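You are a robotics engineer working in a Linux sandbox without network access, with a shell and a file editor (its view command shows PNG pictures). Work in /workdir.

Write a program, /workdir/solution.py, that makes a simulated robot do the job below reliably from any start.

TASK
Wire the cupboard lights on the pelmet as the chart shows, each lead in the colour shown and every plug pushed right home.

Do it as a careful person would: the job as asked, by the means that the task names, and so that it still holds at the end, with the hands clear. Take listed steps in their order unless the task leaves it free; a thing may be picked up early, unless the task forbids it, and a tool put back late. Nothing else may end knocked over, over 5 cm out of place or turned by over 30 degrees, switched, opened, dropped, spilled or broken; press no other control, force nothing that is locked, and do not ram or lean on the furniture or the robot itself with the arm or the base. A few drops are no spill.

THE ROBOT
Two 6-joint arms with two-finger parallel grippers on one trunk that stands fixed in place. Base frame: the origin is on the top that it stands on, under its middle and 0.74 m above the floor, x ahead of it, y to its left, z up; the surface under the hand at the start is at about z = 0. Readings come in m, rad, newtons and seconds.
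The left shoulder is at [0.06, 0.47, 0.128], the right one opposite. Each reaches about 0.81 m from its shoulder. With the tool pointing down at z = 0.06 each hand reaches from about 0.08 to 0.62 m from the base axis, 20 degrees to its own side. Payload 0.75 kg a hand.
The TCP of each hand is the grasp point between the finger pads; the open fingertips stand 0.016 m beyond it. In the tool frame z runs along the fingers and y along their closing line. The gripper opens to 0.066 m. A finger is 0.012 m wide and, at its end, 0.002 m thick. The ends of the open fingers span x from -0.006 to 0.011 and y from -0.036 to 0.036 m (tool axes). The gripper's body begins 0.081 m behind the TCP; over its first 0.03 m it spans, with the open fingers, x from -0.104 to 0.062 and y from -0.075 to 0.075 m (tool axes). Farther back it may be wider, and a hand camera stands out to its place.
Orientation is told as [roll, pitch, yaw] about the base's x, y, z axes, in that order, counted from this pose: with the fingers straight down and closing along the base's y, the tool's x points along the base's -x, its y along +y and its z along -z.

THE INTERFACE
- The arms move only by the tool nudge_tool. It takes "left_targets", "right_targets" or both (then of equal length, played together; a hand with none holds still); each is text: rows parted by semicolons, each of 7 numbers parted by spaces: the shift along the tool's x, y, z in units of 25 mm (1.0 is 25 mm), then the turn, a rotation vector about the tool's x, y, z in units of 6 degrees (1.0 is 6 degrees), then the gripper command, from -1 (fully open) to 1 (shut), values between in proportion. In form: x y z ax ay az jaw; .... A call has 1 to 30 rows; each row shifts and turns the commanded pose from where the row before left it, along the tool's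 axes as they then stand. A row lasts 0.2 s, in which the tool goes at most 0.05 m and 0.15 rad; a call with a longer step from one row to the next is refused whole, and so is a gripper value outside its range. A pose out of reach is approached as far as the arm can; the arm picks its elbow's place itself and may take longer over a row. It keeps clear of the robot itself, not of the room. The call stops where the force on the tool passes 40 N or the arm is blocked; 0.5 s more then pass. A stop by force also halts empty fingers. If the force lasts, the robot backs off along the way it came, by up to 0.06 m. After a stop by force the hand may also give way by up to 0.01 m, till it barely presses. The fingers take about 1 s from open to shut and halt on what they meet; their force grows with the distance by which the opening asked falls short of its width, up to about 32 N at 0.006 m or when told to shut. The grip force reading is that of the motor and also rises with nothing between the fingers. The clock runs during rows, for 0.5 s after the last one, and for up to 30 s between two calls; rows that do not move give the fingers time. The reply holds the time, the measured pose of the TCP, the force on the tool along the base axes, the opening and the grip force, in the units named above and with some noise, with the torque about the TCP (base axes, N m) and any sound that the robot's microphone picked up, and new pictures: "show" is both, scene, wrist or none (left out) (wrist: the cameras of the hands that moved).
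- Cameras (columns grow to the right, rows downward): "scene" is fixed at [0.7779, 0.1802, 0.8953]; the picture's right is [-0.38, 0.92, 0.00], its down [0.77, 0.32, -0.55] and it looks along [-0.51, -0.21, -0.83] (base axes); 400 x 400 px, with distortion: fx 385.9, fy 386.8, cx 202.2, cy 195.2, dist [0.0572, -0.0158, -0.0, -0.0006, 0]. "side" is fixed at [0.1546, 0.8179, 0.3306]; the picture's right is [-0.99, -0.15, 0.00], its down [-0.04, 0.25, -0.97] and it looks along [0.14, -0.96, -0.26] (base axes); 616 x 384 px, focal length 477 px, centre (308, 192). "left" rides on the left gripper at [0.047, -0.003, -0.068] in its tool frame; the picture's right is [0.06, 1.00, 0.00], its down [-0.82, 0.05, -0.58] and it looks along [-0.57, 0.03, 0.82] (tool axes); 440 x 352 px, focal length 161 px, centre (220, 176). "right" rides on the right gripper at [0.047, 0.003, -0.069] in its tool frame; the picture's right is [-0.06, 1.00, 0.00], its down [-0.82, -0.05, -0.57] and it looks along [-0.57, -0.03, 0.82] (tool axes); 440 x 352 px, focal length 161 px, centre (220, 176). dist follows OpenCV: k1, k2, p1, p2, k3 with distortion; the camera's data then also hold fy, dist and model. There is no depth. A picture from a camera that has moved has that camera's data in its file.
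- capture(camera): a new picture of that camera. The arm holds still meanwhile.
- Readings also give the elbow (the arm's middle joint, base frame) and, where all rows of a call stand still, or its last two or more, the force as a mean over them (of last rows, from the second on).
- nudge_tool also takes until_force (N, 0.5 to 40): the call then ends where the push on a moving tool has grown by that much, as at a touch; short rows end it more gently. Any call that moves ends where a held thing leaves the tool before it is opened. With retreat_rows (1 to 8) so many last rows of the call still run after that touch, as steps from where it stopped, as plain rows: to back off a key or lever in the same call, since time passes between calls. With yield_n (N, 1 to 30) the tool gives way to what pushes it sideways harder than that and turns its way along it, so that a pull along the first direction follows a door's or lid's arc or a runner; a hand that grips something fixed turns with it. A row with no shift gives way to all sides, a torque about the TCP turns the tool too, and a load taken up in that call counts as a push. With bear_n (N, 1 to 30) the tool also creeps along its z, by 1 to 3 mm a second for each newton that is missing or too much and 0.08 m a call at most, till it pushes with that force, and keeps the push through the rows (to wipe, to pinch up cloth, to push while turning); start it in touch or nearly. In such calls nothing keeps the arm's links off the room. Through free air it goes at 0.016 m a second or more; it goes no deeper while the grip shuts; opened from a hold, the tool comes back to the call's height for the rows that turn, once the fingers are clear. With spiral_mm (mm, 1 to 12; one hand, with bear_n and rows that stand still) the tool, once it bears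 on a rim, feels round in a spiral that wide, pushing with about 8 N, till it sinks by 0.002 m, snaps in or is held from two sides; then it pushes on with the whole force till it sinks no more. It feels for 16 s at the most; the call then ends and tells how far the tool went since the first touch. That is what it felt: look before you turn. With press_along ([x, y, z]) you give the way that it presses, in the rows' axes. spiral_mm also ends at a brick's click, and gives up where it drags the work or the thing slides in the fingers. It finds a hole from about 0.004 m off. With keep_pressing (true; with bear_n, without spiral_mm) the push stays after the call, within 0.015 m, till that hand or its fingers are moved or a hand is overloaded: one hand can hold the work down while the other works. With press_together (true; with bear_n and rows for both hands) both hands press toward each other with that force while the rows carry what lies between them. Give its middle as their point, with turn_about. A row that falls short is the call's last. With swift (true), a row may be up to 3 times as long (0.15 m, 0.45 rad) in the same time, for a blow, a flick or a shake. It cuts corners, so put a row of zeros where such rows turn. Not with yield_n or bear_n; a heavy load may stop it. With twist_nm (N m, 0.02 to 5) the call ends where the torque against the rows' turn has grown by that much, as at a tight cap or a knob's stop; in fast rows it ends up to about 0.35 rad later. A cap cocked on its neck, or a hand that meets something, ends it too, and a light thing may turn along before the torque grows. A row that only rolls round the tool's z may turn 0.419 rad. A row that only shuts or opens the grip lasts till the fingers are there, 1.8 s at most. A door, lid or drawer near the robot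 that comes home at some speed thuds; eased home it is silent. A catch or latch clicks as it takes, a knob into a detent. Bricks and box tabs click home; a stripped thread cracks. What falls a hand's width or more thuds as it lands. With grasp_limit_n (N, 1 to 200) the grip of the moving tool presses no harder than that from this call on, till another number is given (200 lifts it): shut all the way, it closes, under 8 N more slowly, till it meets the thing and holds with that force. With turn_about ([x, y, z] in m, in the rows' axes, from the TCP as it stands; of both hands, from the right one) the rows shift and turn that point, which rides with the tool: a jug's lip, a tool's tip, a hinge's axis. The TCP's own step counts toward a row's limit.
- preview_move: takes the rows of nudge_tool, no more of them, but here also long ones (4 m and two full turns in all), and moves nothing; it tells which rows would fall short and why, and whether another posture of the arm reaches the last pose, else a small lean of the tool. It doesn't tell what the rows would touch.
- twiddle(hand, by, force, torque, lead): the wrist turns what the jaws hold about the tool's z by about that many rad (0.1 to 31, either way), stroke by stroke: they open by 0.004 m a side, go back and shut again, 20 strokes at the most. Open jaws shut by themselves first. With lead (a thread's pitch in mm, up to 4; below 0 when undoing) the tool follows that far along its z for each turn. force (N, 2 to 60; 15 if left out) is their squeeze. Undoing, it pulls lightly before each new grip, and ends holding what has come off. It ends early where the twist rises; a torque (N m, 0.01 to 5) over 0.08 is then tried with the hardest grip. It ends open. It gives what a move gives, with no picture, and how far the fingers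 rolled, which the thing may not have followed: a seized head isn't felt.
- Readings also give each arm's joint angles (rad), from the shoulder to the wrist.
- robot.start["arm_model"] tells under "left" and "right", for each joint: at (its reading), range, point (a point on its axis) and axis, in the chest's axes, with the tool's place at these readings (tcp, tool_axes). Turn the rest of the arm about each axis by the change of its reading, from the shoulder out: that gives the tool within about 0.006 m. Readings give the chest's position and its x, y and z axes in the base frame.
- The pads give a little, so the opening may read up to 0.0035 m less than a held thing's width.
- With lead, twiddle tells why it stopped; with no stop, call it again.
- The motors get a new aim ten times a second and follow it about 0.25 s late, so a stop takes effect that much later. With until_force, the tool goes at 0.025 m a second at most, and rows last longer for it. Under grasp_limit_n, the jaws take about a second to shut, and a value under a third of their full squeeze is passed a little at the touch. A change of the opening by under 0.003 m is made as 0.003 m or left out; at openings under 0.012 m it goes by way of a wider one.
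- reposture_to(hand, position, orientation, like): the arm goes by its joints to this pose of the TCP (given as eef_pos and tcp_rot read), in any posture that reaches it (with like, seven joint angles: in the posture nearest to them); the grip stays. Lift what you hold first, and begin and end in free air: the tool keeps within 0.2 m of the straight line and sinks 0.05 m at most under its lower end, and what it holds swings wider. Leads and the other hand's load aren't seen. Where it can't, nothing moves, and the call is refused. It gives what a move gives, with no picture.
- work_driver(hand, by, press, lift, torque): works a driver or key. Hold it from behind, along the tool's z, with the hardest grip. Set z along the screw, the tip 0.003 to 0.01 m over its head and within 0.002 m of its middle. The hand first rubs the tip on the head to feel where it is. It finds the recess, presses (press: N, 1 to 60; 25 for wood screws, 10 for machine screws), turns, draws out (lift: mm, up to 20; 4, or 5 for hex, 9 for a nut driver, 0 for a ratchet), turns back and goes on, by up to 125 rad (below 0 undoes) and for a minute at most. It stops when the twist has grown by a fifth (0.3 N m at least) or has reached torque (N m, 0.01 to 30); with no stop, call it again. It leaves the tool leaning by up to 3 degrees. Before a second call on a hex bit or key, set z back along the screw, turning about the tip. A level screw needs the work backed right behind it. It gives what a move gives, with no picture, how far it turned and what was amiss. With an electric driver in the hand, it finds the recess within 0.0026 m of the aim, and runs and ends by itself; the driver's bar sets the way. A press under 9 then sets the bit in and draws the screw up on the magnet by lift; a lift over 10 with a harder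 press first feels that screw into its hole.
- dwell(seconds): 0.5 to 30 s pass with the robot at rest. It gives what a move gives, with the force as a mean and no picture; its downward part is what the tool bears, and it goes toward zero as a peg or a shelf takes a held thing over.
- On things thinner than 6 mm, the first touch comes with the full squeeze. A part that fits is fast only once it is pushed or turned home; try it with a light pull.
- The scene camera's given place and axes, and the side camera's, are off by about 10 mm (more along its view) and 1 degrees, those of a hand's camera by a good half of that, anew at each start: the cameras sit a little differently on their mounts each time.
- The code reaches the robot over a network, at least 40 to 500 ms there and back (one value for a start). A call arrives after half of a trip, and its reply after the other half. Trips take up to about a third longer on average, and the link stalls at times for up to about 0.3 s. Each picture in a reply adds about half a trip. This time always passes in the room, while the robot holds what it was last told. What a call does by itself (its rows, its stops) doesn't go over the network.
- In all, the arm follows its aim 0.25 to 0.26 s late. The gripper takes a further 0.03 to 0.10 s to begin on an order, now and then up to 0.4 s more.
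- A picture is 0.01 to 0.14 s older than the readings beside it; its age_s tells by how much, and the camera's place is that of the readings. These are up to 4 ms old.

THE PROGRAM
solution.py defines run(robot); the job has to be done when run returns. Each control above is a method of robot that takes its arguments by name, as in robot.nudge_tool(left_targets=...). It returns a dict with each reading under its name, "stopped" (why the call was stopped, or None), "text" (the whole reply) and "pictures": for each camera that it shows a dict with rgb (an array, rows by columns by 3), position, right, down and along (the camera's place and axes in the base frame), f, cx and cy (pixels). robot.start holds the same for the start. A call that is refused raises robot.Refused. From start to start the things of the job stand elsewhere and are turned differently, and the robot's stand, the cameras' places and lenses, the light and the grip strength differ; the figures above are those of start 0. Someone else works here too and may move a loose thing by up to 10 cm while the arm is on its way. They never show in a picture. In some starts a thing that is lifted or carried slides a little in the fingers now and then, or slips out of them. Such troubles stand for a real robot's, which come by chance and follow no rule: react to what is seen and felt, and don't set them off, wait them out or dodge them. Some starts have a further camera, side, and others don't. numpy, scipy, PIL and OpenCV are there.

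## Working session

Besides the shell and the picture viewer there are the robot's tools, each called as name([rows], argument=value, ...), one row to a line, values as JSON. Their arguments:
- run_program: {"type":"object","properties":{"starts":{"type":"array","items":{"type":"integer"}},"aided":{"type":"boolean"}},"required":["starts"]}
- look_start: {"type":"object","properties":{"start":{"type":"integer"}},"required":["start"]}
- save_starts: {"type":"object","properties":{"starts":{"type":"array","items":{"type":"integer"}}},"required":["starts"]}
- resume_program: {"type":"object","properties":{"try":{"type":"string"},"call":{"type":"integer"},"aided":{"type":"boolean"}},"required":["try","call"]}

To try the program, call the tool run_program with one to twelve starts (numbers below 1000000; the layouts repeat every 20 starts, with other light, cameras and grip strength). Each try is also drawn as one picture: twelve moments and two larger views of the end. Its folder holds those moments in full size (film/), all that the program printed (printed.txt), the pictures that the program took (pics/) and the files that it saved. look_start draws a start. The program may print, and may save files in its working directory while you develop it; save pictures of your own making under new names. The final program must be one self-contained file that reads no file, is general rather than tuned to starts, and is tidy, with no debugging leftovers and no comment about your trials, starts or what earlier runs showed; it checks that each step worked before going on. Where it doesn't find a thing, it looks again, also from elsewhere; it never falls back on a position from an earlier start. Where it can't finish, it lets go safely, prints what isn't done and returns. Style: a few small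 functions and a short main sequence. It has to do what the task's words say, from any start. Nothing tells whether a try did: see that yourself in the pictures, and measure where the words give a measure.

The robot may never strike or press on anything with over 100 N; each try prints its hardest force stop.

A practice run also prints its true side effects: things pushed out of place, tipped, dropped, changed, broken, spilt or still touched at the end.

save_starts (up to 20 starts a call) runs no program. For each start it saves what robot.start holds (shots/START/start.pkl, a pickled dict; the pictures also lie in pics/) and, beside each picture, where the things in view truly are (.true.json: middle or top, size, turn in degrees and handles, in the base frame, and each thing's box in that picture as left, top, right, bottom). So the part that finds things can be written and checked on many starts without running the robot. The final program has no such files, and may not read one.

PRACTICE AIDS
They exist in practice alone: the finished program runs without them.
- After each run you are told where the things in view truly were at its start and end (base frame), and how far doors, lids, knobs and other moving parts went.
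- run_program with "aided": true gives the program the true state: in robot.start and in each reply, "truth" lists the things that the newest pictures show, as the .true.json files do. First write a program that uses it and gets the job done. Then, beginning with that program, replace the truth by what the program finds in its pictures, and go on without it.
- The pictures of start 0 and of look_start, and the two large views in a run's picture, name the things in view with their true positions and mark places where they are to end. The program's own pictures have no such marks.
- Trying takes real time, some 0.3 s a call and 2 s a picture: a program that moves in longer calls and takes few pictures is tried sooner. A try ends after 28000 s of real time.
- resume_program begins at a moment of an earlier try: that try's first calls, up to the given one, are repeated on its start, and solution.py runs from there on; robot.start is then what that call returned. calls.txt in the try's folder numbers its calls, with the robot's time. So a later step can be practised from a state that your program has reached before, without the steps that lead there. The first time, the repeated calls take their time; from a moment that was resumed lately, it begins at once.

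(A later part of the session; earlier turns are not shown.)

View /workdir/v/a.png

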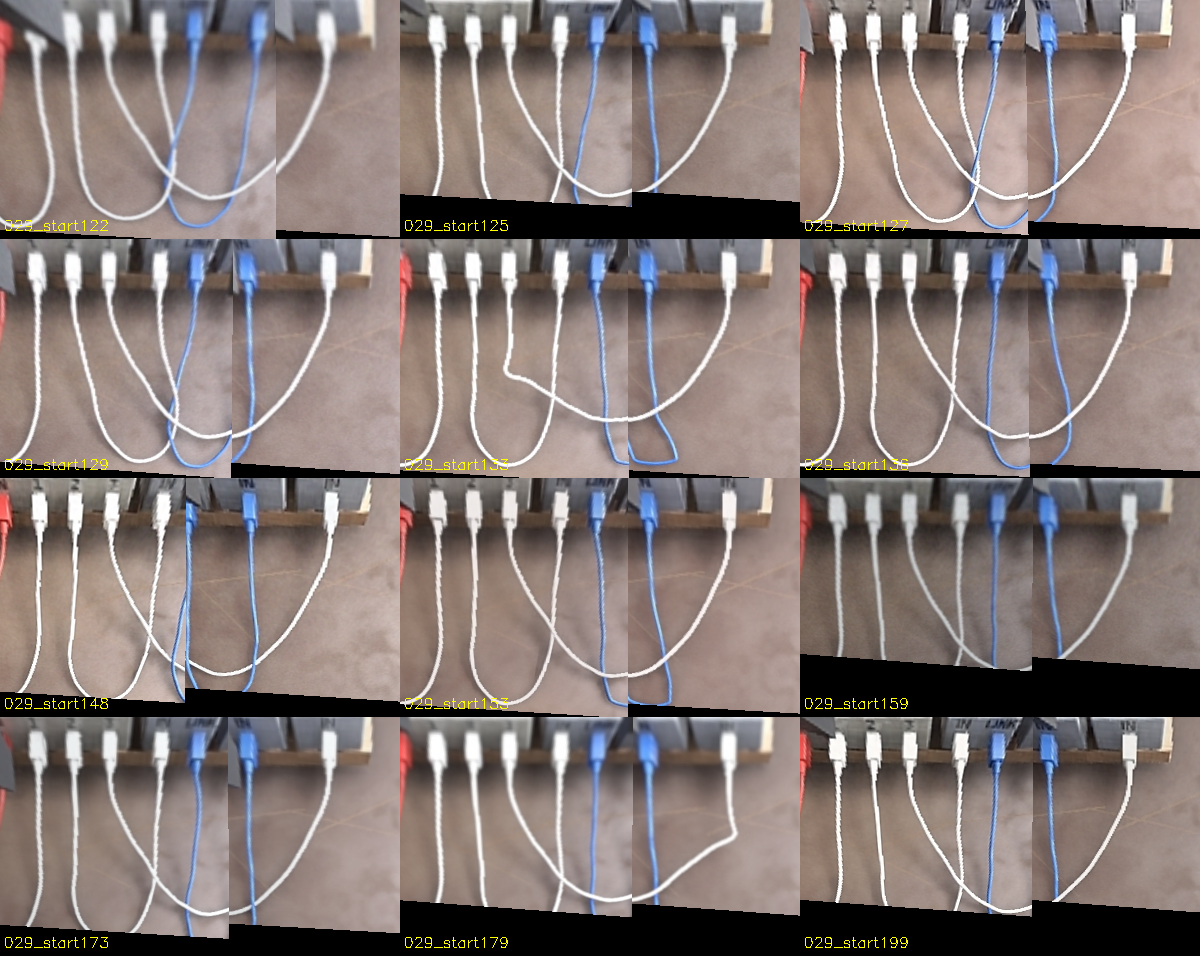

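```bash
cd /workdir && cat src/g_job.py
```

```text
def park(arm):
    """Bring an arm out of the other's way."""
    with attempt():
        arm.travel(hand((0.27, 0.34 * arm.outward, 0.2)))
        arm.reposture(hand((0.25, 0.38 * arm.outward, 0.22)))


def front_shots(arms, shift):
    """Pictures of the sockets from several sides."""
    shots = []
    for arm in arms:
        for x, y, *angles in ((0.33, 0.16, 0, 45, 0), (0.35, 0.30, -30, 40, 0), (0.35, 0.20, 0, 20, -20),
                              (0.33, 0.16, -40, 20, 0), (0.33, 0.10, 30, 25, 0), (0.36, 0.06, 0, 20, -25)):
            with attempt():
                angles = np.multiply(angles, DEG) * [arm.outward, 1, arm.outward]
                arm.travel(hand((x + shift, y * arm.outward, 0.12), *angles))
                shots.append(arm.shoot())
                dev_shot(*shots[-1])  #D
        park(arm)
    return shots


def calibrate(arms):
    """Find the pelmet and the arms' errors: of several first guesses, the one that explains the pictures best."""
    for shift in (0, -0.03, 0.02):
        guesses = [Calibration(distance) for distance in (0.36, 0.40, 0.44, 0.48)]
        for shot, guess in itertools.product(front_shots(arms, shift), guesses):
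            guess.update(*shot, range(14))
        best = max(guesses, key=lambda guess: guess.score)
        dev_note("CAL", [round(guess.score) for guess in guesses], best.mean[:3])  #D
        if best.score > 350:
            return best
    raise Setback("the sockets aren't found")


def survey(arm, free, shift):
    """Views of the arm's half of the table; the arm ends out of the other's way."""
    views, arm.opening = [], 0.066
    middle = 0.6 * arm.calibration.mean[0] + shift / 2
    for x, y, pitch in ((0.02, 0.12, 17), (-0.02, 0.12, -18), (-0.02, 0.36, -18), (0.02, 0.36, 17)):
        pose = hand((middle + x, (y + shift) * arm.outward, 0.21), pitch=pitch * DEG)
        with attempt():
            arm.travel(pose)
            views.append(arm.look(free))
    with attempt():
        arm.reposture(pose)
    return views


def hover(arm, goal, free):
    """A View from above a pose of the hand, and its map."""
    arm.opening = 0.05
    arm.travel(raised(goal, 0.04))
    view = arm.look(free)
    return view, TableMap([view], arm.calibration.pelmet(), set(range(14)) - free)


def locate(view, table, colour, plug, sure):
    """The exact spot of a plug in a close view, or None if it doesn't show there and isn't sure to be there."""
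    for spot in table.plugs(colour, plug[2] + np.arange(-24, 25, 4) * DEG) + [plug] * sure:
        if close(spot, plug, 0.02) > 0.5:
            guess = lying(spot) @ frame((-2 * MM, 0, 0))
            pose = fit_plug(view, guess, np.array([3 * MM, 2 * MM, 0.2 * MM, 0.02, 0.02, 0.1]))
            dev_note("hover", spot[3], table.cover(colour, np.r_[pose[:2, 3], np.arctan2(pose[1, 0], pose[0, 0])], 16))  #D
            return np.r_[pose[:2, 3], np.arctan2(pose[1, 0], pose[0, 0])]
    return None


def take(arm, goal, thinnest, thickest):
    """Bring the open fingers down round a thing and shut them. Where they land on it, they try again."""
    pads, arm.opening = (0, 0, 0.012), AJAR
    for _ in range(3):
        arm.move(raised(goal, 0.014), 0.4)
        for height in (0.004, 0, 0, 0):
            place = apply(raised(goal, height), pads)
            arm.creep(pads, place)
            error = apply(arm.pose(), pads) - place
            dev_note("   err", error / MM)  #D
            if error[2] > 3.5 * MM or height == 0 and np.all(abs(error) < (1.5 * MM, 1.5 * MM, MM)):
                break
        if np.linalg.norm(error) < 3.5 * MM:
            arm.grip(0)
            dev_note("width", arm.width)  #D
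            if thinnest < arm.width < thickest:
                return
            raise Setback("the fingers hold the wrong thing")
        dev_note("NOTE landed", error / MM)  #D
    raise Setback("something is in the fingers' way")


def pick(arm, plug):
    take(arm, lying(plug) @ GRIP, 10.5 * MM, 13.5 * MM)
    middle = apply(np.linalg.inv(arm.pose()), lying(plug)[:3, 3])
    arm.held = frame(middle * [1, 0, 1], turn_of(np.linalg.inv(GRIP)))


def tow(arm, table, colour, plug, free, skip):
    """Take a plug's cable where that lies alone, and draw the plug gently back to a spot with room; returns that."""
    pinch = hand((0, 0, 10 * MM), pitch=10 * DEG)
    trail = np.array([spot[:3] for spot in table.follow(colour, plug)[0][skip:skip + 28] if spot[0] > 0.08
                      and not (cramped(arm.calibration.pelmet(), spot) or by_foot(spot))
                      and elbow(arm, lying(spot) @ pinch)])
    if not len(trail):
        raise Setback("the cable can't be reached")
    cost = table.rival(colour, trail) + 0.004 * np.arange(len(trail)) + 3 * (0.14 - trail[:, 0]).clip(0)
    spot = trail[cost.argmin()]
    near = hover(arm, lying(spot) @ pinch, free)[1]
    spot = near.centred(colour, spot)
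    goal, room = lying(spot) @ pinch, table.room(spot[:2])
    dev_note("NOTE tow", (spot[:2] / MM).round(), (room[:2] / MM).round(), near.rival(colour, spot) * 100)  #D
    if near.rival(colour, spot)[0] > 0.33:
        raise Setback("another cable is too near")
    take(arm, goal, 0.7 * MM, 3.5 * MM)
    arm.move(raised(arm.pose(), 8 * MM), 0.3)
    end = lying(room) @ np.linalg.inv(lying(plug)) @ raised(goal, 8 * MM)
    short = [max(0.075 - end[0, 3], 0), 0, 0]
    arm.move(frame(short) @ end, 0.3, until_force=15)
    return room + short


def put_down(arm, spot):
    arm.relax()
    arm.move(frame((-0.025, 0, 0)) @ arm.pose(), 0.3)
    arm.travel(raised(lying(spot), 2 * MM) @ np.linalg.inv(arm.held))


def let_go(arm):
    arm.held = None
    with attempt():
        arm.relax()
    with attempt():
        arm.grip(AJAR)
        arm.move(arm.pose() @ frame((0, 0, -0.04)), 0.6)


class Insertion:
    """Putting the plug that an arm holds into a socket."""

    def __init__(self, arm, socket, roll, free):
        self.arm, self.pin, self.socket, self.roll, self.free = arm, PIN[COLOUR[socket]], socket, roll, free

    def mouth(self):
        return seat(self.arm.calibration.pelmet(), self.socket) @ frame(self.arm.bias + [BODY[0], 0, 0])

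    def tip(self):
        """The pin's tip in the tool frame."""
        if self.arm.width < 8 * MM:
            raise Setback("the plug has slipped out")
        return apply(self.arm.held, (BODY[0] + self.pin, 0, 0))

    def offset(self):
        """The pin's tip from the socket's mouth: inward, to the left and up."""
        return apply(np.linalg.inv(self.mouth()) @ self.arm.pose(), self.tip())

    def goal(self, depth, left=0.0, up=0.0):
        """The hand's pose with the pin's tip at this offset."""
        plug = frame(np.array([depth, left, up]), (self.roll, 0, 0))
        return self.mouth() @ plug @ np.linalg.inv(frame(self.tip(), turn_of(self.arm.held)))

    def sight(self):
        """Find the socket and the plug in one picture."""
        arm, spread = self.arm, np.array([2.5 * MM, 1 * MM, 0.7 * MM, 0.02, 0.09, 0.03])
        view = arm.look(self.free)
        arm.held = np.linalg.inv(arm.pose()) @ fit_plug(view, arm.pose() @ arm.held, spread)

    def shorten(self, excess):
        """The pin ends that much short of where it was thought: move the plug along the line of sight."""
        sight = self.tip() - self.arm.mount[:3, 3]
        self.arm.held = frame(-excess * sight / (sight @ self.arm.held[:3, 0])) @ self.arm.held

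    def press(self, force):
        """Push, and tell how deep the pin is then."""
        with attempt():
            self.arm.press(self.goal(*self.offset() + [MM, 0, 0]), self.tip(), self.mouth()[:3, 0], force)
        dev_note("press", force, self.offset() / MM, "snap" in self.arm.sounds)  #D
        return self.offset()[0]

    def enter(self, lift):
        """Creep up to the socket and on. Tells whether the pin went in."""
        for depth in (-5 * MM, -2 * MM, 5 * MM):
            self.arm.creep(self.tip(), apply(self.mouth(), (depth, 0, lift)), depth < 0)
        dev_note("entry", lift / MM, self.offset() / MM)  #D
        return self.press(7) > 1.8 * MM and self.press(13) > 4.2 * MM

    def push(self):
        """Push harder and harder till the plug snaps in, then the last bit home. Tells whether it snapped."""
        forces = [17.5, 22, 26.5, 31, 35, 38, 33]
        while "snap" not in self.arm.sounds:
            if not forces:
                return False
            self.press(forces.pop(0))
        with attempt():
            self.arm.relax()
            dev_note("relaxed", (self.offset() + self.arm.bias) / MM - [self.pin / MM, 0, 0])  #D
            self.arm.bias += 0.4 * np.clip(self.offset() - [self.pin, 0, 0], -MM, MM)
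            self.press(31)
        return True

    def run(self):
        arm, pushes = self.arm, 0
        arm.travel(self.goal(-0.022))
        dev_drop(arm)  #D
        self.sight()
        for lift in np.array([0, 0, -1.5, 1.5, -3, 3]) * MM:
            arm.move(self.goal(-0.010), 0.2)
            self.sight()
            entered = self.enter(lift)
            if entered and self.push():
                return
            offset, pushes = self.offset(), pushes + entered
            arm.relax()
            arm.move(self.goal(-0.016, *offset[1:]), 0.2)
            if pushes == 2:
                break
            if not entered:
                self.shorten(np.clip(offset[0] - 0.5 * MM, -2 * MM, 2 * MM))
        raise Setback("the plug doesn't go in")


class Wiring:
    """What is known of the job: the free sockets, the latest views and where each socket's plug is."""

    def __init__(self, arms):
        self.arms, self.calibration = arms, None
        self.free, self.tries = set(range(14)), np.zeros(14, int)
        self.views, self.known, self.table = {}, {}, None
        self.misses = {colour: [] for colour in PIN}

    def begin(self):
        for arm in self.arms:
            arm.reposture(hand((0.25, 0.38 * arm.outward, 0.22)))
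        self.calibration = calibrate(self.arms)
        for arm in self.arms:
            arm.calibration = self.calibration
        self.look(self.arms)

    def look(self, arms, shift=0.0):
        for view in itertools.chain(*self.views.values()):
            view.worth = 1e-4
        for arm in arms:
            self.views[arm] = survey(arm, self.free, shift)

    def inspect(self):
        """Look along the sockets for plugs that have come out again."""
        shots = front_shots(self.arms, self.calibration.mean[0] - 0.45)
        empty = [socket for shot in shots for socket in self.calibration.update(*shot, range(14))[1]]
        dev_note("INSPECT", [empty.count(s) for s in range(14)], "free", sorted(self.free))  #D
        self.free |= {socket for socket in empty if empty.count(socket) > 1}
        if self.free:
            self.look(self.arms)

    def seats(self):
        pelmet = self.calibration.pelmet()
        return [np.r_[seat(pelmet, socket)[:2, 3], self.calibration.mean[2]] for socket in range(14)]

    def find(self):
        """The loose plugs in the latest views, by their sockets."""
        views, found = list(itertools.chain(*self.views.values())), {}
        self.table = TableMap(views, self.calibration.pelmet(), set(range(14)) - self.free)
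        dev_map(self.table)  #D
        for colour in PIN:
            found.update(identify(self.table, colour, self.seats(), self.free, self.known, self.misses[colour]))
        self.known.update(found)
        return found

    def choose(self):
        """The next move as (arm, socket, roll). Where plugs are missing, it looks again from elsewhere."""
        found = self.find()
        for shift in (0.04, -0.04, 0.07):
            if len(found) < len(self.free):
                dev_note("NOTE missing", sorted(self.free - set(found)))  #D
                self.look(self.arms, shift)
                found = self.find()
            costs = Order(self.seats(), self.known).costs(frozenset(self.free))
            dev_note("plan", "%.2f" % min(costs.values()))  #D
            if ADVERSE: costs = {s: np.random.rand() for s in costs}  #D
            for socket, plug in found.items():
                costs[socket] += 0.3 * max(self.tries[socket] - 1, 0) - 0.3 * plug[0]
                costs[socket] += 0.04 * (PARTNER[socket] in self.free)
            for socket in sorted(found, key=costs.get):
                arm, roll = reach(self.arms, self.calibration.pelmet(), found[socket], socket)
                if arm and self.tries[socket] < 10:
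                    return arm, socket, roll
            while found:
                self.doubt(found.popitem()[0])
        raise Setback("no further plug can be found and reached")

    def doubt(self, socket):
        """Give up the spot where a socket's plug was thought to be."""
        self.misses[COLOUR[socket]].append(self.known.pop(socket))

    def fetch(self, arm, socket):
        """Take a socket's plug into the hand; where something is in the fingers' way, draw it clear instead."""
        colour, plug, tries = COLOUR[socket], self.known[socket], self.tries[socket]
        with attempt():
            if cramped(self.calibration.pelmet(), plug):
                raise Setback("the plug lies too near the pelmet")
            view, table = hover(arm, lying(plug) @ GRIP, self.free)
            plug = locate(view, table, colour, plug, bool(tries and plug[3] > 0.6))
            if plug is not None:
                self.known[socket] = plug
                pick(arm, plug)
                dev_note("risk", Order(self.seats(), self.known).risks(self.free)[socket])  #D
                # Near the pelmet, wired cables are off the table: the fingers catch them from farther aside.
                span = 16 if self.calibration.mean[0] - plug[0] < 0.1 else 7
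                if table.cover(colour, plug, span) < 0.25 or tries % 3 == 2:
                    return
        if plug is None or arm.width < 8 * MM:
            self.doubt(socket)
            raise Setback("the plug isn't there")
        let_go(arm)
        self.known[socket] = tow(arm, self.table, colour, plug, self.free, 3 + 4 * (tries % 4))

    def step(self, arm, socket, roll):
        """Take one plug to its socket. If it isn't in at the end, it lies on the table again."""
        dev_note("\nSTEP", COLOUR[socket], np.r_[self.known[socket][:4]], socket, arm.side, 99 if roll is None else roll / DEG)  #D
        arm.sounds = set()
        with attempt():
            self.fetch(arm, socket)
            if arm.held is not None and roll is not None:
                Insertion(arm, socket, roll, self.free).run()
                self.free.remove(socket)
                del self.known[socket]
        if socket in self.free and arm.held is not None and arm.width > 8 * MM:
            near = self.seats()[socket][0] - 0.09, 0 if roll is None else self.known[socket][1]
            self.known[socket] = self.table.room(near)
            with attempt():
                put_down(arm, self.known[socket])
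        self.tries[socket] += 1
        let_go(arm)
        self.look([arm])
        if "pop" in arm.sounds or not self.free:
            self.inspect()


def run(robot):
    wiring = Wiring([Arm(robot, side) for side in ("left", "right")])
    with attempt():
        wiring.begin()
        while wiring.free:
            wiring.step(*wiring.choose())
    for colour, *sockets in CHART:
        if wiring.free & set(sockets):
            print(f"Not done: the {colour} lead between sockets {sockets[0] + 1} and {sockets[1] + 1} from the left.")
```

```bash
cd /workdir && cat src/f_plan.py && cat src/c_map.py
```

```text
def close(a, b, radius):
    return 1 / (1 + np.sum((a[:2] - b[:2]) ** 2) / radius ** 2)


def side_by_side(a, b):
    """How much two plugs lie as those of a lead that was laid out in a U."""
    along, across = (a[:2] - b[:2]) @ direction((a[2] + b[2]) / 2 + np.array([0, np.pi / 2])).T
    return np.exp(-(along / 0.02) ** 2 - ((abs(across) - 0.06) / 0.025) ** 2 + 10 * (np.cos(a[2] - b[2]) - 1))


def identify(table, colour, seats, free, known, misses):
    """Which plug of a colour on the table goes into which free socket, as {socket: spot}.

    The two plugs of a lead are told by the cable between them and by where they were known to be.
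    Spots where a plug was sought in vain (misses) count for less.
    """
    entries = [sockets for shade, *sockets in CHART if shade == colour and free & set(sockets)]
    if not entries:
        return {}
    plugs = [plug for plug in table.plugs(colour) if plug[3] > 0.3]
    plugs += [np.r_[known[socket][:3], 0.2] for socket in free & set(known) & set(np.ravel(entries))
              if all(close(known[socket], plug, 0.02) < 0.5 for plug in plugs)]
    pairs = [(known[socket], known[PARTNER[socket]]) for socket in np.ravel(entries)
             if {socket, PARTNER[socket]} <= free & set(known)]
    trails, ends = zip(*[table.follow(colour, plug) for plug in plugs]) if plugs else ((), ())

    def worth(choice):
        total = 0
        for socket, k in choice.items():
            total += min(plugs[k][3], trails[k][20, 3] / 20) - 0.3 - 3 * (plugs[k][1] - seats[socket][1]) ** 2
            total -= 0.5 * sum(close(plugs[k], miss, 0.02) for miss in misses)
        if len(choice) == 1:
            memory = close(plugs[k], known[socket], 0.025) if socket in known else 0
            return total + link(ends[k], seats[PARTNER[socket]], 25 * MM) + 0.5 * memory
        i, k = choice.values()
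        links = link(ends[i], plugs[k], 8 * MM) + link(ends[k], plugs[i], 8 * MM)
        memory = max((close(plugs[i], a, 0.025) + close(plugs[k], b, 0.025) for a, b in pairs), default=0)
        return total + links + 0.5 * (memory + side_by_side(plugs[i], plugs[k]))

    beam = [(0, {})]
    for entry in entries:
        loose = [socket for socket in entry if socket in free]
        choices = [dict(zip(loose, picks)) for picks in itertools.permutations(range(len(plugs)), len(loose))]
        options = [(worth(choice), choice) for choice in choices]
        beam += [(total + gain, {**chosen, **choice}) for total, chosen in beam for gain, choice in options
                 if gain > 0.3 * len(choice) and not set(choice.values()) & set(chosen.values())]
        beam = sorted(beam, key=lambda state: -state[0])[:300]
    dev_note(colour, " ".join("%.0f,%.0f:%.2f/%.2f" % (p[0] / MM, p[1] / MM, p[3], t[20, 3] / 20) for p, t in zip(plugs, trails)), [(round(float(w), 2), c) for w, c in beam[:2]])  #D
    return {socket: plugs[k] for socket, k in beam[0][1].items()}


def drape(a, b):
    """Points on the course that a lead is likely to take between its plugs at two spots."""
    t = np.linspace(0, 1, 40)[:, None]
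    out_a, out_b = direction(a[2]), direction(b[2])
    chord = (1 - t) ** 2 * (1 + 2 * t) * (a[:2] + BODY[0] * out_a) + t ** 2 * (3 - 2 * t) * (b[:2] + BODY[0] * out_b)
    courses = chord - np.arange(0.15, 1.05, 0.03)[:, None, None] * t * (1 - t) * ((1 - t) * out_a + t * out_b)
    lengths = np.linalg.norm(np.diff(courses, axis=1), axis=2).sum(1)
    return courses[np.argmin(abs(lengths - CABLE - 0.07))]


class Order:
    """Foresees where the cables of wired plugs will come to lie on the plugs that are still loose."""

    def __init__(self, seats, known):
        self.seats = seats
        self.spots = np.array([known.get(socket, seats[socket] - [0.1, 0, 0])[:3] for socket in range(14)])
        self.lead, self.costs = functools.cache(self.lead), functools.cache(self.costs)

    def lead(self, a, b, loose):
        """How much the lead between two sockets is in the way at each plug while these of its ends are loose."""
        course = drape(*(self.spots[end] if end in loose else self.seats[end] for end in (a, b)))
        risk = 0
        for behind, weight in ((0, 1), (0.03, 0.3)):
            places = self.spots[:, :2] - behind * direction(self.spots[:, 2])
            gaps = np.linalg.norm(places[:, None] - course, axis=2)
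            gaps[a, :20] = gaps[b, 20:] = 1
            risk += weight * np.exp(-(gaps.min(1) / 0.023) ** 2)
        return risk * (len(loose) < 2)

    def risks(self, free):
        return sum(self.lead(a, b, frozenset(free & {a, b})) for _, a, b in CHART)

    def costs(self, free):
        """For each free socket, the least sum of risks till the end if its plug goes in next."""
        risks = self.risks(free)
        return {socket: risks[socket] + min(self.costs(free - {socket}).values(), default=0) for socket in free}


def cramped(pelmet, spot):
    """Whether fingers that come down at a spot would meet the pelmet."""
    pose = np.linalg.inv(pelmet) @ lying(spot)
    return -pose[0, 3] < 0.015 + 0.03 * abs(pose[1, 0]) + 0.035 * max(-pose[0, 0], 0)


def elbow(arm, pose):
    """How far the elbow is bent at a pose; 0 if the arm can't come down on it."""
    try:
        return min(arm.solve(raised(pose, height))[2] for height in (0, 0.10 - pose[2, 3]))
    except Setback:
        return 0


def reach(arms, pelmet, plug, socket):
    """The arm that best takes the plug to the socket, and how far it rolls the plug there (None if it can't)."""
    options = []
    for arm in arms:
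        taking = elbow(arm, lying(plug) @ GRIP)
        if taking > 0.3:
            options.append((0.1 * taking, arm, None))
            for roll in np.arange(0, 36, 5) * DEG * -arm.outward:
                bent = min(taking + 0.4, elbow(arm, seat(pelmet, socket, roll) @ GRIP))
                if bent > 0.5:
                    options.append((1 + min(bent, 0.85) + 0.05 * bent - 0.6 * abs(roll), arm, roll))
    return max(options, default=(0, None, None), key=lambda option: option[0])[1:]


def tints(change):
    """How red, blue and white a change of log colour is."""
    r, g, b = np.moveaxis(change, -1, 0)
    red, blue = r - (g + b) / 2, b - r
    white = np.minimum(r, g) - 1.5 * np.maximum(red, 0) - 1.5 * np.maximum(blue - 0.3, 0)
    blue = blue - 0.6 * np.clip(r, 0, 1) - 0.6 * np.maximum(b - g - 0.6, 0)
    return {"red": np.tanh(1.2 * red), "blue": np.tanh(0.9 * blue), "white": np.tanh(2.2 * white)}


def direction(angle):
    return np.stack([np.cos(angle), np.sin(angle)], -1)


def by_foot(places):
    """Whether a hand that comes down at these places may meet the foot of an arm."""
    return np.hypot(places[..., 0] - 0.06, abs(places[..., 1]) - 0.47) < 0.205


class TableMap:
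    """The table in front of the pelmet from above: for each colour, where it stands out.

    A spot on it is a row that begins with x, y and a heading.
    """
    CELL = 1.25 * MM
    CORNER = np.array([0.0, -0.62])
    LEVEL = 5 * MM

    def __init__(self, views, pelmet, plugged):
        corners = (BODY + 2 * MM) * list(itertools.product((-1, 1), repeat=3))
        shapes = [apply(seat(pelmet, socket), corners) for socket in plugged]
        xs, ys = np.arange(0, 0.53, self.CELL), np.arange(0, 1.24, self.CELL)
        self.places = np.stack(np.broadcast_arrays(xs[None], ys[:, None]), -1) + self.CORNER
        points = np.dstack([self.places, np.full(self.places.shape[:2], self.LEVEL)])
        before = apply(np.linalg.inv(pelmet), points)[..., 0] < -6 * MM
        total, weights = 0, 1e-18
        self.rgb = 0  #D
        for view in views:
            pixels = view.project(points)
            seen = (sample(view.clear(shapes), pixels) > 0.99) & before
            colours = np.nan_to_num(sample(view.rgb, pixels))
            # What is burnt out in all channels is brighter than it reads.
            light = np.log(colours + 8) + 0.3 * np.clip((colours.min(-1, keepdims=True) - 220) / 25, 0, 1)
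            light = light[tuple(ndimage.distance_transform_edt(~seen, return_distances=False, return_indices=True))]
            coarse = cv2.medianBlur(cv2.convertScaleAbs(light[::2, ::2], alpha=45), 23)
            ground = cv2.GaussianBlur(cv2.resize(coarse, light.shape[1::-1]) / 45, (0, 0), 4)
            weight = np.minimum(ndimage.distance_transform_edt(seen) / 12, 1) ** 4
            weight *= (0.25 / np.linalg.norm(points - view.pose[:3, 3], axis=-1)) ** 20
            weight *= view.worth / np.exp(4 * (ground.mean(-1) - np.median(np.log(view.rgb + 8))))
            total, weights = total + weight[..., None] * (light - ground), weights + weight
            self.rgb = self.rgb + weight[..., None] * np.exp(light)  #D
        self.rgb = self.rgb / weights[..., None]  #D
        self.seen = np.float32(weights > 1e-10)
        self.tint = {name: cv2.GaussianBlur(np.float32(tint) * self.seen, (0, 0), 0.8).clip(0)
                     for name, tint in tints(total / weights[..., None]).items()}
        self.clutter = np.max([*self.tint.values()], 0)

    def probe(self, image, spots, alongs=(0,), acrosses=(0,)):
        """Values (spot, across, along) of an image on a grid, given in mm, that lies at each spot."""
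        spots = np.atleast_2d(spots)[:, None, None]
        offsets = np.reshape(alongs, (-1, 1)) * direction(spots[..., 2])
        offsets = offsets + np.reshape(acrosses, (-1, 1, 1)) * direction(spots[..., 2] + np.pi / 2)
        return np.nan_to_num(sample(image, (spots[..., :2] + MM * offsets - self.CORNER) / self.CELL))

    def plugs(self, colour, headings=np.arange(-180, 180, 6) * DEG):
        """The likely plugs of a colour, as spots with a score, the best first."""
        tint = self.tint[colour]
        centres = self.places[cv2.GaussianBlur(tint, (0, 0), 3) > 0.15]
        centres = centres[(centres[:, 0] > 0.11) & (abs(centres[:, 1]) < 0.54)]
        best = np.c_[centres, np.zeros((len(centres), 2))]
        for angle in headings:
            spots = np.c_[centres, np.full(len(centres), angle)]
            own, body = (self.probe(image, spots, [-9, -3, 3, 9], [-4.2, 4.2]) for image in (tint, self.clutter))
            least = (0.75 * body + 0.25 * own).min((1, 2))
            tail = self.probe(tint, spots, [-19, -24, -30, -36]).mean((1, 2))
            ahead = self.probe(tint, spots, [33, 39]).min((1, 2))
            score = 0.5 * least + 0.4 * own.mean((1, 2)) + 0.4 * np.minimum(tail, least) - 0.25 * ahead
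            for grid in (([-8, 0, 8], [-13, 13]), ([20, 25], [-5, 5]), ([-22, -28], [-7.5, 7.5])):
                beside = self.probe(tint, spots, *grid).mean(2)
                score -= 0.3 * beside.min(1) + 0.15 * beside.mean(1)
            score /= 0.5 + 0.5 * own.max((1, 2))
            best = np.where(np.c_[score > best[:, 3]], np.c_[spots, score], best)
        found = []
        for plug in sorted(best[best[:, 3] > 0.2], key=lambda plug: -plug[3]):
            if all(np.linalg.norm(plug[:2] - other[:2]) > 17 * MM for other in found):
                found.append(plug)
        return found[:12]

    def cover(self, colour, plug, span):
        """How clearly a cable lies on a plug, or runs past it at most so many mm from its middle and on ahead."""
        lines = [np.r_[plug[:2] + side * MM * direction(plug[2] + np.pi / 2), plug[2] + turn * DEG]
                 for side in range(-span, span + 1) for turn in range(-48, 49, 4)]
        alongs = np.arange(-25, 46, 2.5)
        hidden = self.probe(self.seen, lines, alongs)[:, 0] < 0.9
        least = np.maximum(self.probe(self.clutter, lines, alongs, [-1.5, 0, 1.5]).max(1), hidden).min(1)
        # White on a plug may be gloss.
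        foreign = [self.probe(self.tint[other], plug, range(-13, 12), range(-4, 5)).max()
                   for other in {"red", "blue"} - {colour}]
        return max(*foreign, *least * (hidden[:, -8:].sum(1) < 6))

    def rival(self, colour, spots):
        """How clearly something else lies beside or on a cable of this colour at each spot."""
        alongs = np.arange(-9, 10, 3)
        beside = self.probe(self.clutter, spots, alongs, [-18, -15, -12, -9, -6.5, 6.5, 9, 12, 15, 18])
        foreign = self.probe(self.clutter - self.tint[colour], spots, alongs, [-4, 0, 4])
        return np.hstack([beside, foreign]).clip(0.15).mean(2).max(1)

    def centred(self, colour, spot):
        """A spot, shifted sideways onto the cable of this colour."""
        shifts = np.arange(-12, 13) * MM
        spots = spot + shifts[:, None] * np.r_[direction(spot[2] + np.pi / 2), 0]
        tint = self.probe(self.tint[colour], spots, np.arange(-9, 10, 3)).mean((1, 2))
        return spots[np.argmax(tint - 500 * shifts ** 2)]

    def room(self, near):
        """A spot close to a place, and no farther forward, where a plug can lie with room for the fingers."""
        clutter = cv2.blur(np.maximum(self.clutter, 1 - self.seen).clip(0.15), (50, 34))
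        x = self.places[..., 0]
        barred = (x < 0.13) | (x > max(near[0], 0.14)) | by_foot(self.places)
        cost = clutter + 10 * np.sum((self.places - near) ** 2, -1) + barred
        return np.r_[self.places.reshape(-1, 2)[cost.argmin()], 0]

    def follow(self, colour, plug):
        """Follow the cable from a plug. Returns its likeliest trail and where it may end, as spots with a merit."""
        step, turns = 4 * MM, np.arange(-16, 17, 4) * DEG
        trails = np.array([[[*(plug[:2] - TAIL * direction(plug[2])), plug[2] + turn, 0]] for turn in turns])
        ends = []
        for count in range(1, round(CABLE / step) + 10):
            parents, bend = np.repeat(np.arange(len(trails)), len(turns)), np.tile(turns, len(trails))
            beam = trails[parents, -1]
            beam[:, 2] += bend
            beam[:, :2] -= step * direction(beam[:, 2])
            right, middle, left = self.probe(self.tint[colour], beam, [0], [-6, 0, 6])[..., 0].T
            unseen = 1 - self.probe(self.seen, beam).ravel()
            beam[:, 3] += np.tanh(5 * (middle - np.minimum(left, right))) + 0.3 * unseen - 6 * bend ** 2
            order = np.argsort(-beam[:, 3])
            cells = np.round(beam[order, :3] / [2.5 * MM, 2.5 * MM, 10 * DEG]) @ [1e6, 1e3, 1]
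            kept = order[np.sort(np.unique(cells, return_index=True)[1])[:700]]
            trails = np.concatenate([trails[parents[kept]], beam[kept, None]], 1)
            if count * step > CABLE - 0.04:
                ends.append(np.c_[beam[kept, :3], beam[kept, 3] / count - 0.3 * ((count * step - CABLE) / 0.04) ** 2])
        return trails[0], np.vstack(ends)


def link(ends, plug, slack):
    """How well a followed cable arrives at a plug, from 0 to about 1."""
    off = np.linalg.norm(ends[:, :2] - plug[:2] + TAIL * direction(plug[2]), axis=1)
    return max(0, np.max(ends[:, 3] - 0.2 * (off / slack) ** 2 - (1 + np.cos(ends[:, 2] - plug[2]))))
```

```bash
cd /workdir && cat src/a_base.py && cat src/e_arm.py && cat tr.py cv.py chk2.sh && ls
```

```text
"""Wire the cupboard lights on the pelmet as the chart shows.

The hand cameras find the row of sockets, which also tells the arms' own errors, and map the leads
on the table. Then plug after plug is picked, sighted against its socket and pushed home, in the
order that keeps wired cables off the loose plugs. At the end the sockets are looked over.
"""
import contextlib
import functools
import itertools

import cv2
import numpy as np
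from scipy import ndimage, optimize
from scipy.spatial.transform import Rotation

MM = 0.001
DEG = np.pi / 180

# Sockets along the pelmet from its middle (left is positive) and their height over the table.
SOCKET_Y = MM * np.array([312, 246, 210, 144, 81, 45, -6, -42, -78, -114, -165, -201, -264, -345])
SOCKET_Z = 34 * MM
# The chart: colour and the two sockets of each lead, the sockets counted from the left.
CHART = [("red", 0, 1), ("blue", 3, 4), ("red", 2, 6), ("white", 5, 7), ("white", 8, 10), ("blue", 11, 12),
         ("white", 9, 13)]
COLOUR = {socket: colour for colour, *pair in CHART for socket in pair}
PARTNER = {socket: sum(pair) - socket for _, *pair in CHART for socket in pair}

# A plug's frame is in the middle of its body, with x along the pin.
BODY = MM * np.array([13, 6.5, 6.5])
PIN = {"red": 10 * MM, "blue": 14 * MM, "white": 14 * MM}
TAIL = 23 * MM
CABLE = 0.385

# Corners of a shape round a finger, in the tool frame with y from the pad.
FINGER = MM * np.array([[10, -1.5, 17], [-3, -1.5, 17], [-45, -1.5, -70], [-45, 50, -70], [35, 50, -60],
                        [25, 45, -25]])


def frame(shift=(0, 0, 0), turn=(0, 0, 0)):
    """A 4 x 4 pose from a shift and a rotation vector."""
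    pose = np.eye(4)
    pose[:3, :3] = cv2.Rodrigues(np.array(turn, float))[0]
    pose[:3, 3] = shift
    return pose


def hand(place, yaw=0.0, pitch=0.0, roll=0.0):
    """A tool pose; the pitch leans the fingers forward from straight down."""
    return frame(place, (0, 0, yaw)) @ frame(turn=(roll, 0, 0)) @ frame(turn=(0, np.pi - pitch, 0))


def raised(pose, height):
    return frame((0, 0, height)) @ pose


def turn_of(pose):
    return Rotation.from_matrix(pose[:3, :3]).as_rotvec()


def apply(pose, points):
    return np.asarray(points, float) @ pose[:3, :3].T + pose[:3, 3]


def sample(image, places):
    """Values of an image at (column, row) places, interpolated; NaN outside."""
    flat = np.reshape(places, (-1, 2)).astype(np.float32)
    padded = np.resize(flat, (len(flat) // 1024 + 1, 1024, 2))
    values = cv2.remap(image, padded, None, cv2.INTER_LINEAR, borderValue=[np.nan] * 3)
    values = values.reshape(-1, *image.shape[2:])[:len(flat)]
    return values.reshape(np.shape(places)[:-1] + image.shape[2:])


def peaks(score, size, least):
    """Index rows of the local maxima of an array, the highest first."""
    found = np.argwhere((score == ndimage.maximum_filter(score, size)) & (score > least))
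    return found[np.argsort(-score[tuple(found.T)])]


def slope(function, x, step=1e-5):
    """Value and Jacobian of a vector function."""
    value = function(x)
    return value, np.array([(function(x + d) - value) / step for d in step * np.eye(len(x))]).T


def lying(spot):
    """The pose of a plug on the table at (x, y, heading)."""
    return frame((spot[0], spot[1], BODY[2]), (0, 0, spot[2]))


def seat(pelmet, socket, roll=0.0):
    """The pose of a plug that is home in a socket."""
    return pelmet @ frame((-BODY[0], SOCKET_Y[socket], SOCKET_Z), (roll, 0, 0))


# The hand on a plug, in the plug's frame, and the jaws' opening before and after.
GRIP = hand((-2.5 * MM, 0, 15.5 * MM), pitch=20 * DEG)
AJAR = 27 * MM


class Chain:
    """The kinematics of one arm."""
    JOINTS = [0, 1, 3, 4, 5, 6]

    def __init__(self, start, side):
        model, chest = start["arm_model"][side], np.array(start["chest position"])
        self.home = np.array(model["at"])[self.JOINTS]
        self.limits = np.array(model["range"])[self.JOINTS]
        self.points = np.array(model["point"])[self.JOINTS] + chest
        self.axes = np.array(model["axis"])[self.JOINTS]
        self.axes /= np.linalg.norm(self.axes, axis=1, keepdims=True)
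        axes = Rotation.from_matrix(np.array(model["tool_axes"]).T)
        self.tool = frame(model["tcp"] + chest, axes.as_rotvec())

    def forward(self, q):
        """The tool's pose and its Jacobian (shift, turn) at joint angles q."""
        pose, points, axes = np.eye(4), [], []
        for point, axis, angle in zip(self.points, self.axes, q - self.home):
            points.append(apply(pose, point))
            axes.append(pose[:3, :3] @ axis)
            link = frame(point, axis * angle)
            link[:3, 3] -= link[:3, :3] @ point
            pose = pose @ link
        pose = pose @ self.tool
        return pose, np.vstack([np.cross(axes, pose[:3, 3] - points).T, np.transpose(axes)])

    def pose(self, q):
        return self.forward(q)[0]

    def inverse(self, goal, q):
        """Joint angles near q that give the pose, or None."""
        for _ in range(40):
            pose, jacobian = self.forward(q)
            error = np.r_[goal[:3, 3] - pose[:3, 3], turn_of(goal @ np.linalg.inv(pose))]
            if abs(error).max() < 1e-5:
                return q
            step = np.linalg.solve(jacobian.T @ jacobian + 1e-5 * np.eye(6), jacobian.T @ error)
            q = q + step * min(1, 0.4 / abs(step).max())
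        return None


class View:
    """A hand camera's picture, with the camera's pose in the base frame."""

    def __init__(self, picture, pose, hand=None, opening=0.066):
        self.rgb = picture["rgb"].astype(np.float32)
        self.focal, self.centre = picture["f"], np.array([picture["cx"], picture["cy"]]) - 0.5
        self.pose, self.hand, self.opening, self.worth = pose, hand, opening, 1.0

    def project(self, points, pose=None):
        local = apply(np.linalg.inv(self.pose if pose is None else pose), points)
        return self.centre + self.focal * local[..., :2] / np.maximum(local[..., 2:], 5 * MM)

    def colours(self, points):
        return sample(self.rgb, self.project(points))

    def clear(self, shapes):
        """An image that is 1 where the fingers and these convex shapes leave the view free."""
        fingers = [apply(self.hand, (FINGER + [0, self.opening / 2, 0]) * [1, side, 1]) for side in (1, -1)]
        free = np.ones(self.rgb.shape[:2], np.float32)
        for corners in fingers + shapes:
            cv2.fillConvexPoly(free, cv2.convexHull(self.project(corners).astype(np.int32)), 0)
        return free


class Setback(Exception):
    """A step didn't work."""


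@contextlib.contextmanager
def attempt():
    """Go on after the block if a step in it doesn't work."""
    try:
        yield
    except Setback as setback:
        dev_note("SETBACK", setback)  #D
        print("Setback:", setback)  #F


class Arm:
    """One arm, moved to true poses: its joints' offsets and friction are made up for."""
    STIFFNESS = np.array([50, 300, 330, 100, 140, 10])
    SAG = 0.001 * np.array([0, -12, -7, 0, 0, 0])
    NOTICEABLE = 0.001 * np.array([0.4, 0.4, 0.6, 3, 2, 5])

    def __init__(self, robot, side):
        self.robot, self.side, self.calibration = robot, side, Calibration()
        self.chain = Chain(robot.start, side)
        self.outward, self.slot = (1, 3) if side == "left" else (-1, 15)
        self.read(robot.start)
        picture = robot.start["pictures"][side]
        axes = Rotation.from_matrix(np.transpose([picture["right"], picture["down"], picture["along"]]))
        self.mount = np.linalg.inv(self.chain.pose(self.q)) @ frame(picture["position"], axes.as_rotvec())
        self.aim, self.opening, self.held, self.bias = self.q, 0.066, None, np.zeros(3)
        self.sounds = set()
        # The aim must lie this far beyond a joint to move it: sag + friction, or sag - friction.
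        self.sag, self.friction = self.SAG, 0.001 * np.array([3, 10, 6, 4, 4, 3])

    def read(self, reply):
        turn = Rotation.from_euler("xyz", reply[self.side + "_tcp_rot"]).as_rotvec()
        pose = frame(reply[self.side + "_eef_pos"], turn) @ hand((0, 0, 0))
        rough = np.array(reply[self.side + "_joint angles"])[Chain.JOINTS]
        exact = self.chain.inverse(pose, rough)
        self.q, self.width = rough if exact is None else exact, reply[self.side + "_width"]
        return reply

    def offsets(self):
        return self.calibration.mean[self.slot:self.slot + 6] + self.calibration.play

    def pose(self):
        return self.chain.pose(self.q + self.offsets())

    def solve(self, pose, near=None):
        """Joint readings at which the tool truly has this pose."""
        q = self.chain.inverse(pose, self.chain.home if near is None else near + self.offsets())
        if q is None or min(*q - self.chain.limits[:, 0], *self.chain.limits[:, 1] - q) < 0.05:
            raise Setback("out of reach")
        return q - self.offsets()

    def shoot(self):
        """The arm, its joint angles and its camera's picture."""
        reply = self.send([self.aim], show="wrist")
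        return self, self.q, reply["pictures"][self.side]

    def look(self, free):
        """A View from the hand's camera, placed by the free sockets that it shows."""
        view = self.calibration.update(*self.shoot(), free)[0]
        view.hand, view.opening = self.pose(), self.width
        dev_view(self, view, [])  #D
        return view

    def send(self, aims, **options):
        """Play rows that lead through these joint aims."""
        for first in range(0, len(aims), 30):
            rows = []
            for before, aim in zip([self.aim, *aims[first:]], aims[first:first + 30]):
                step = np.linalg.inv(self.chain.pose(before)) @ self.chain.pose(aim)
                row = *step[:3, 3] / 0.025, *turn_of(step) / (6 * DEG), 1 - self.opening / 0.033
                rows.append(" ".join(f"{value:.5f}" for value in row))
            reply = self.call(self.robot.nudge_tool, aim, **{self.side + "_targets": "; ".join(rows)}, **options)
        return reply

    def call(self, control, aim, **arguments):
        """Use a control of the robot that leaves the joints with this aim, unless it is stopped."""
        try:
            reply = self.read(control(**arguments))
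        except self.robot.Refused as refusal:
            raise Setback(refusal) from None
        # Far from its aim without any force: the robot has dropped that aim, as it does to keep clear of itself.
        lag = np.linalg.norm((self.chain.pose(aim) - self.chain.pose(self.q))[:3, 3])
        behind = lag > 0.04 or abs(aim - self.sag - self.q)[[1, 2, 4]].max() > 0.05
        slack = behind and np.linalg.norm(reply[self.side + "_force"]) < 8
        if slack: dev_note("NOTE slack", lag)  #D
        self.aim = self.q + self.sag if reply["stopped"] or slack else aim
        dev_move(self, reply)  #D
        self.sounds |= {sound for sound in ("snap", "pop") if sound in reply["text"]}
        if reply["stopped"]:
            raise Setback(reply["stopped"])
        return reply

    def reposture(self, pose):
        """Go to a pose by the joints, which also fixes the robot's aim at a known place."""
        aim = self.chain.inverse(pose, self.chain.home)
        angles = Rotation.from_matrix((pose @ hand((0, 0, 0)))[:3, :3]).as_euler("xyz")
        self.call(self.robot.reposture_to, aim, hand=self.side, position=pose[:3, 3].tolist(),
                  orientation=angles.tolist(), like=np.insert(aim, 2, 0).tolist())

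    def follow(self, path, learn=True, **options):
        """Move along joint angles that begin at the present ones, and learn how far the joints trail."""
        moving = np.ptp(path, axis=0) > self.NOTICEABLE
        ways = np.sign(np.diff(path, axis=0))
        aims = np.where(moving, path[1:] + self.sag + ways * self.friction, self.aim)
        self.send([*aims, aims[-1]], **options)
        missing = np.clip(path[-1] - self.q, -0.006, 0.006) * moving * learn
        self.sag = np.clip(self.sag + 0.5 * missing, self.SAG - 0.014, self.SAG + 0.014)
        self.friction = np.maximum(self.friction + 0.1 * ways[-1] * missing, 0)

    def move(self, goal, pace=1.0, **options):
        """Move the tool on a straight line, easing in and out."""
        start, path = self.pose(), [self.q]
        shift, turn = goal[:3, 3] - start[:3, 3], turn_of(goal @ np.linalg.inv(start))
        count = 2 + int(max(np.linalg.norm(shift) / 0.025, np.linalg.norm(turn) / 0.075) / pace)
        for part in (1 - np.cos(np.linspace(0, np.pi, count + 1)[1:])) / 2:
            pose = frame(start[:3, 3] + part * shift, part * turn) @ frame(turn=turn_of(start))
            path.append(self.solve(pose, path[-1]))
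        self.follow(np.array(path), **options)

    def travel(self, goal, height=0.10):
        """Go to a pose by way of a height that clears the boxes and the plugs in them."""
        if self.pose()[2, 3] < height - 0.01:
            self.move(raised(self.pose(), height - self.pose()[2, 3]))
        if goal[2, 3] < height - 0.01:
            self.move(raised(goal, height - goal[2, 3]))
        self.move(goal, 1.0 if goal[2, 3] >= height - 0.01 else 0.5)

    def lever(self, point):
        """How a point of the tool moves with the joints."""
        return slope(lambda q: apply(self.chain.pose(q + self.offsets()), point), self.q)[1]

    def creep(self, point, place, learn=True):
        """Bring a point of the tool slowly to a place near by, with the three big joints alone."""
        shift = place - apply(self.pose(), point)
        step = np.r_[np.linalg.solve(self.lever(point)[:, :3], shift), 0, 0, 0]
        self.follow(np.linspace(self.q, self.q + step, 3 + int(np.linalg.norm(shift) / (2 * MM))), learn)

    def grip(self, opening):
        self.opening = opening
        self.send([self.aim] * 2)

    def relax(self):
        """Take the push off the joints."""
        self.send(list(np.linspace(self.aim, self.q + self.sag, 5)[1:]))

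    def press(self, pose, point, way, force):
        """Hold a pose and push a point of the tool along a way, rocking a little against jamming."""
        lever, push = self.lever(point), force * way
        # The soft waist bears only so much; the other joints make up for it.
        most = 0.059 * self.STIFFNESS[0] / np.linalg.norm(lever[:, 0])
        excess = lever[:, 0] @ push - np.clip(lever[:, 0] @ push, -most, most)
        aside = lever[:, 0] - (lever[:, 0] @ way) * way
        push = push - excess * aside / (aside @ aside)
        ways = np.tanh(2 * np.linalg.solve(self.chain.forward(self.q)[1], np.r_[way, 0, 0, 0]))
        aim = self.solve(pose, self.q) + self.sag + ways * self.friction + push @ lever / self.STIFFNESS
        rock = 0.15 * force * lever[2] / self.STIFFNESS
        self.send([*np.linspace(self.aim, aim, 4)[1:], aim + rock, aim - rock, aim])
from vw import *
run=sys.argv[1]; L=log(run)
for rng in sys.argv[2:]:
    a,b=map(int,rng.split('-'))
    for e in L:
        if a<=e['call']<=b:
            if e['kind']=='move': print(e['call'],e['side'][0],(e['pose'][:3,3]*1e3).round(1),'F',np.array(e['force']).round(0),'dq',((e['aim']-e['q'])*1e3).round(0),'sag',(e['sag']*1e3).round(0)[:3],'w%.1f'%(e['width']*1e3))
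            if e['kind']=='fit': print('   fit',((e['pose']@(hand((-2.5*MM,0,15.5*MM),pitch=20*DEG)))[:3,3]*1e3).round(1))
    print()
from hov import *
ims=[]
for a in sys.argv[1:]:
    run,c=a.split(':'); L=log(run); e=[e for e in L if e['kind']=='view' and e['call']<=int(c)][-1]
    im=np.ascontiguousarray(flip(up(e['rgb'][60:330,110:330],1.3))); cv2.putText(im,'%s:%d'%(run[4:],e['call']),(3,14),0,0.5,(255,255,0),1); ims.append(im)
save(grid(ims,4),'a')
R=$(ls runs | grep ^$1_)
sh chk.sh $R | sed -E 's/ \[[0-9]+ (force on the to|arm was blocked)\]/*/g' | grep -v -E "^[0-9]+ [rwb]\([-0-9,]+\)>[0-9]+[lr][0-9]+( [ck]0.[0-9]+| T1.0| s0.[0-9]+)* (ok|E[-0-9.,]+( P[0-9]+:[0-9]+\*)* P[0-9]+:[0-9]+! R[-0-9.,]+\*? F[0-9]+)( INSP-OK)?$"
python fin.py $R
an1.py
an2.py
ba.py
blend_t.py
build.py
burn_t.py
cal.py
cal012.pkl
cal_t.py
chk.sh
chk2.sh
cov.pkl
cov_t.py
cv.py
dp_t.py
ent.py
explib.py
fin.py
final_v1.py
for.pkl
for_t.py
for_v.py
hov.pkl
hov.py
kin.py
lag.py
lay.pkl
lay.py
mont.py
mp.py
off.py
pf.py
pics
plan_t.py
prs.py
reach_t.py
runs
sag.pkl
sag.py
sag2.py
sag3.py
shots
slk.py
sm.py
solution.py
src
src_018
src_020
src_021
src_022
src_024
src_027
src_029
start0
t.py
tr.py
v
vw.py
```

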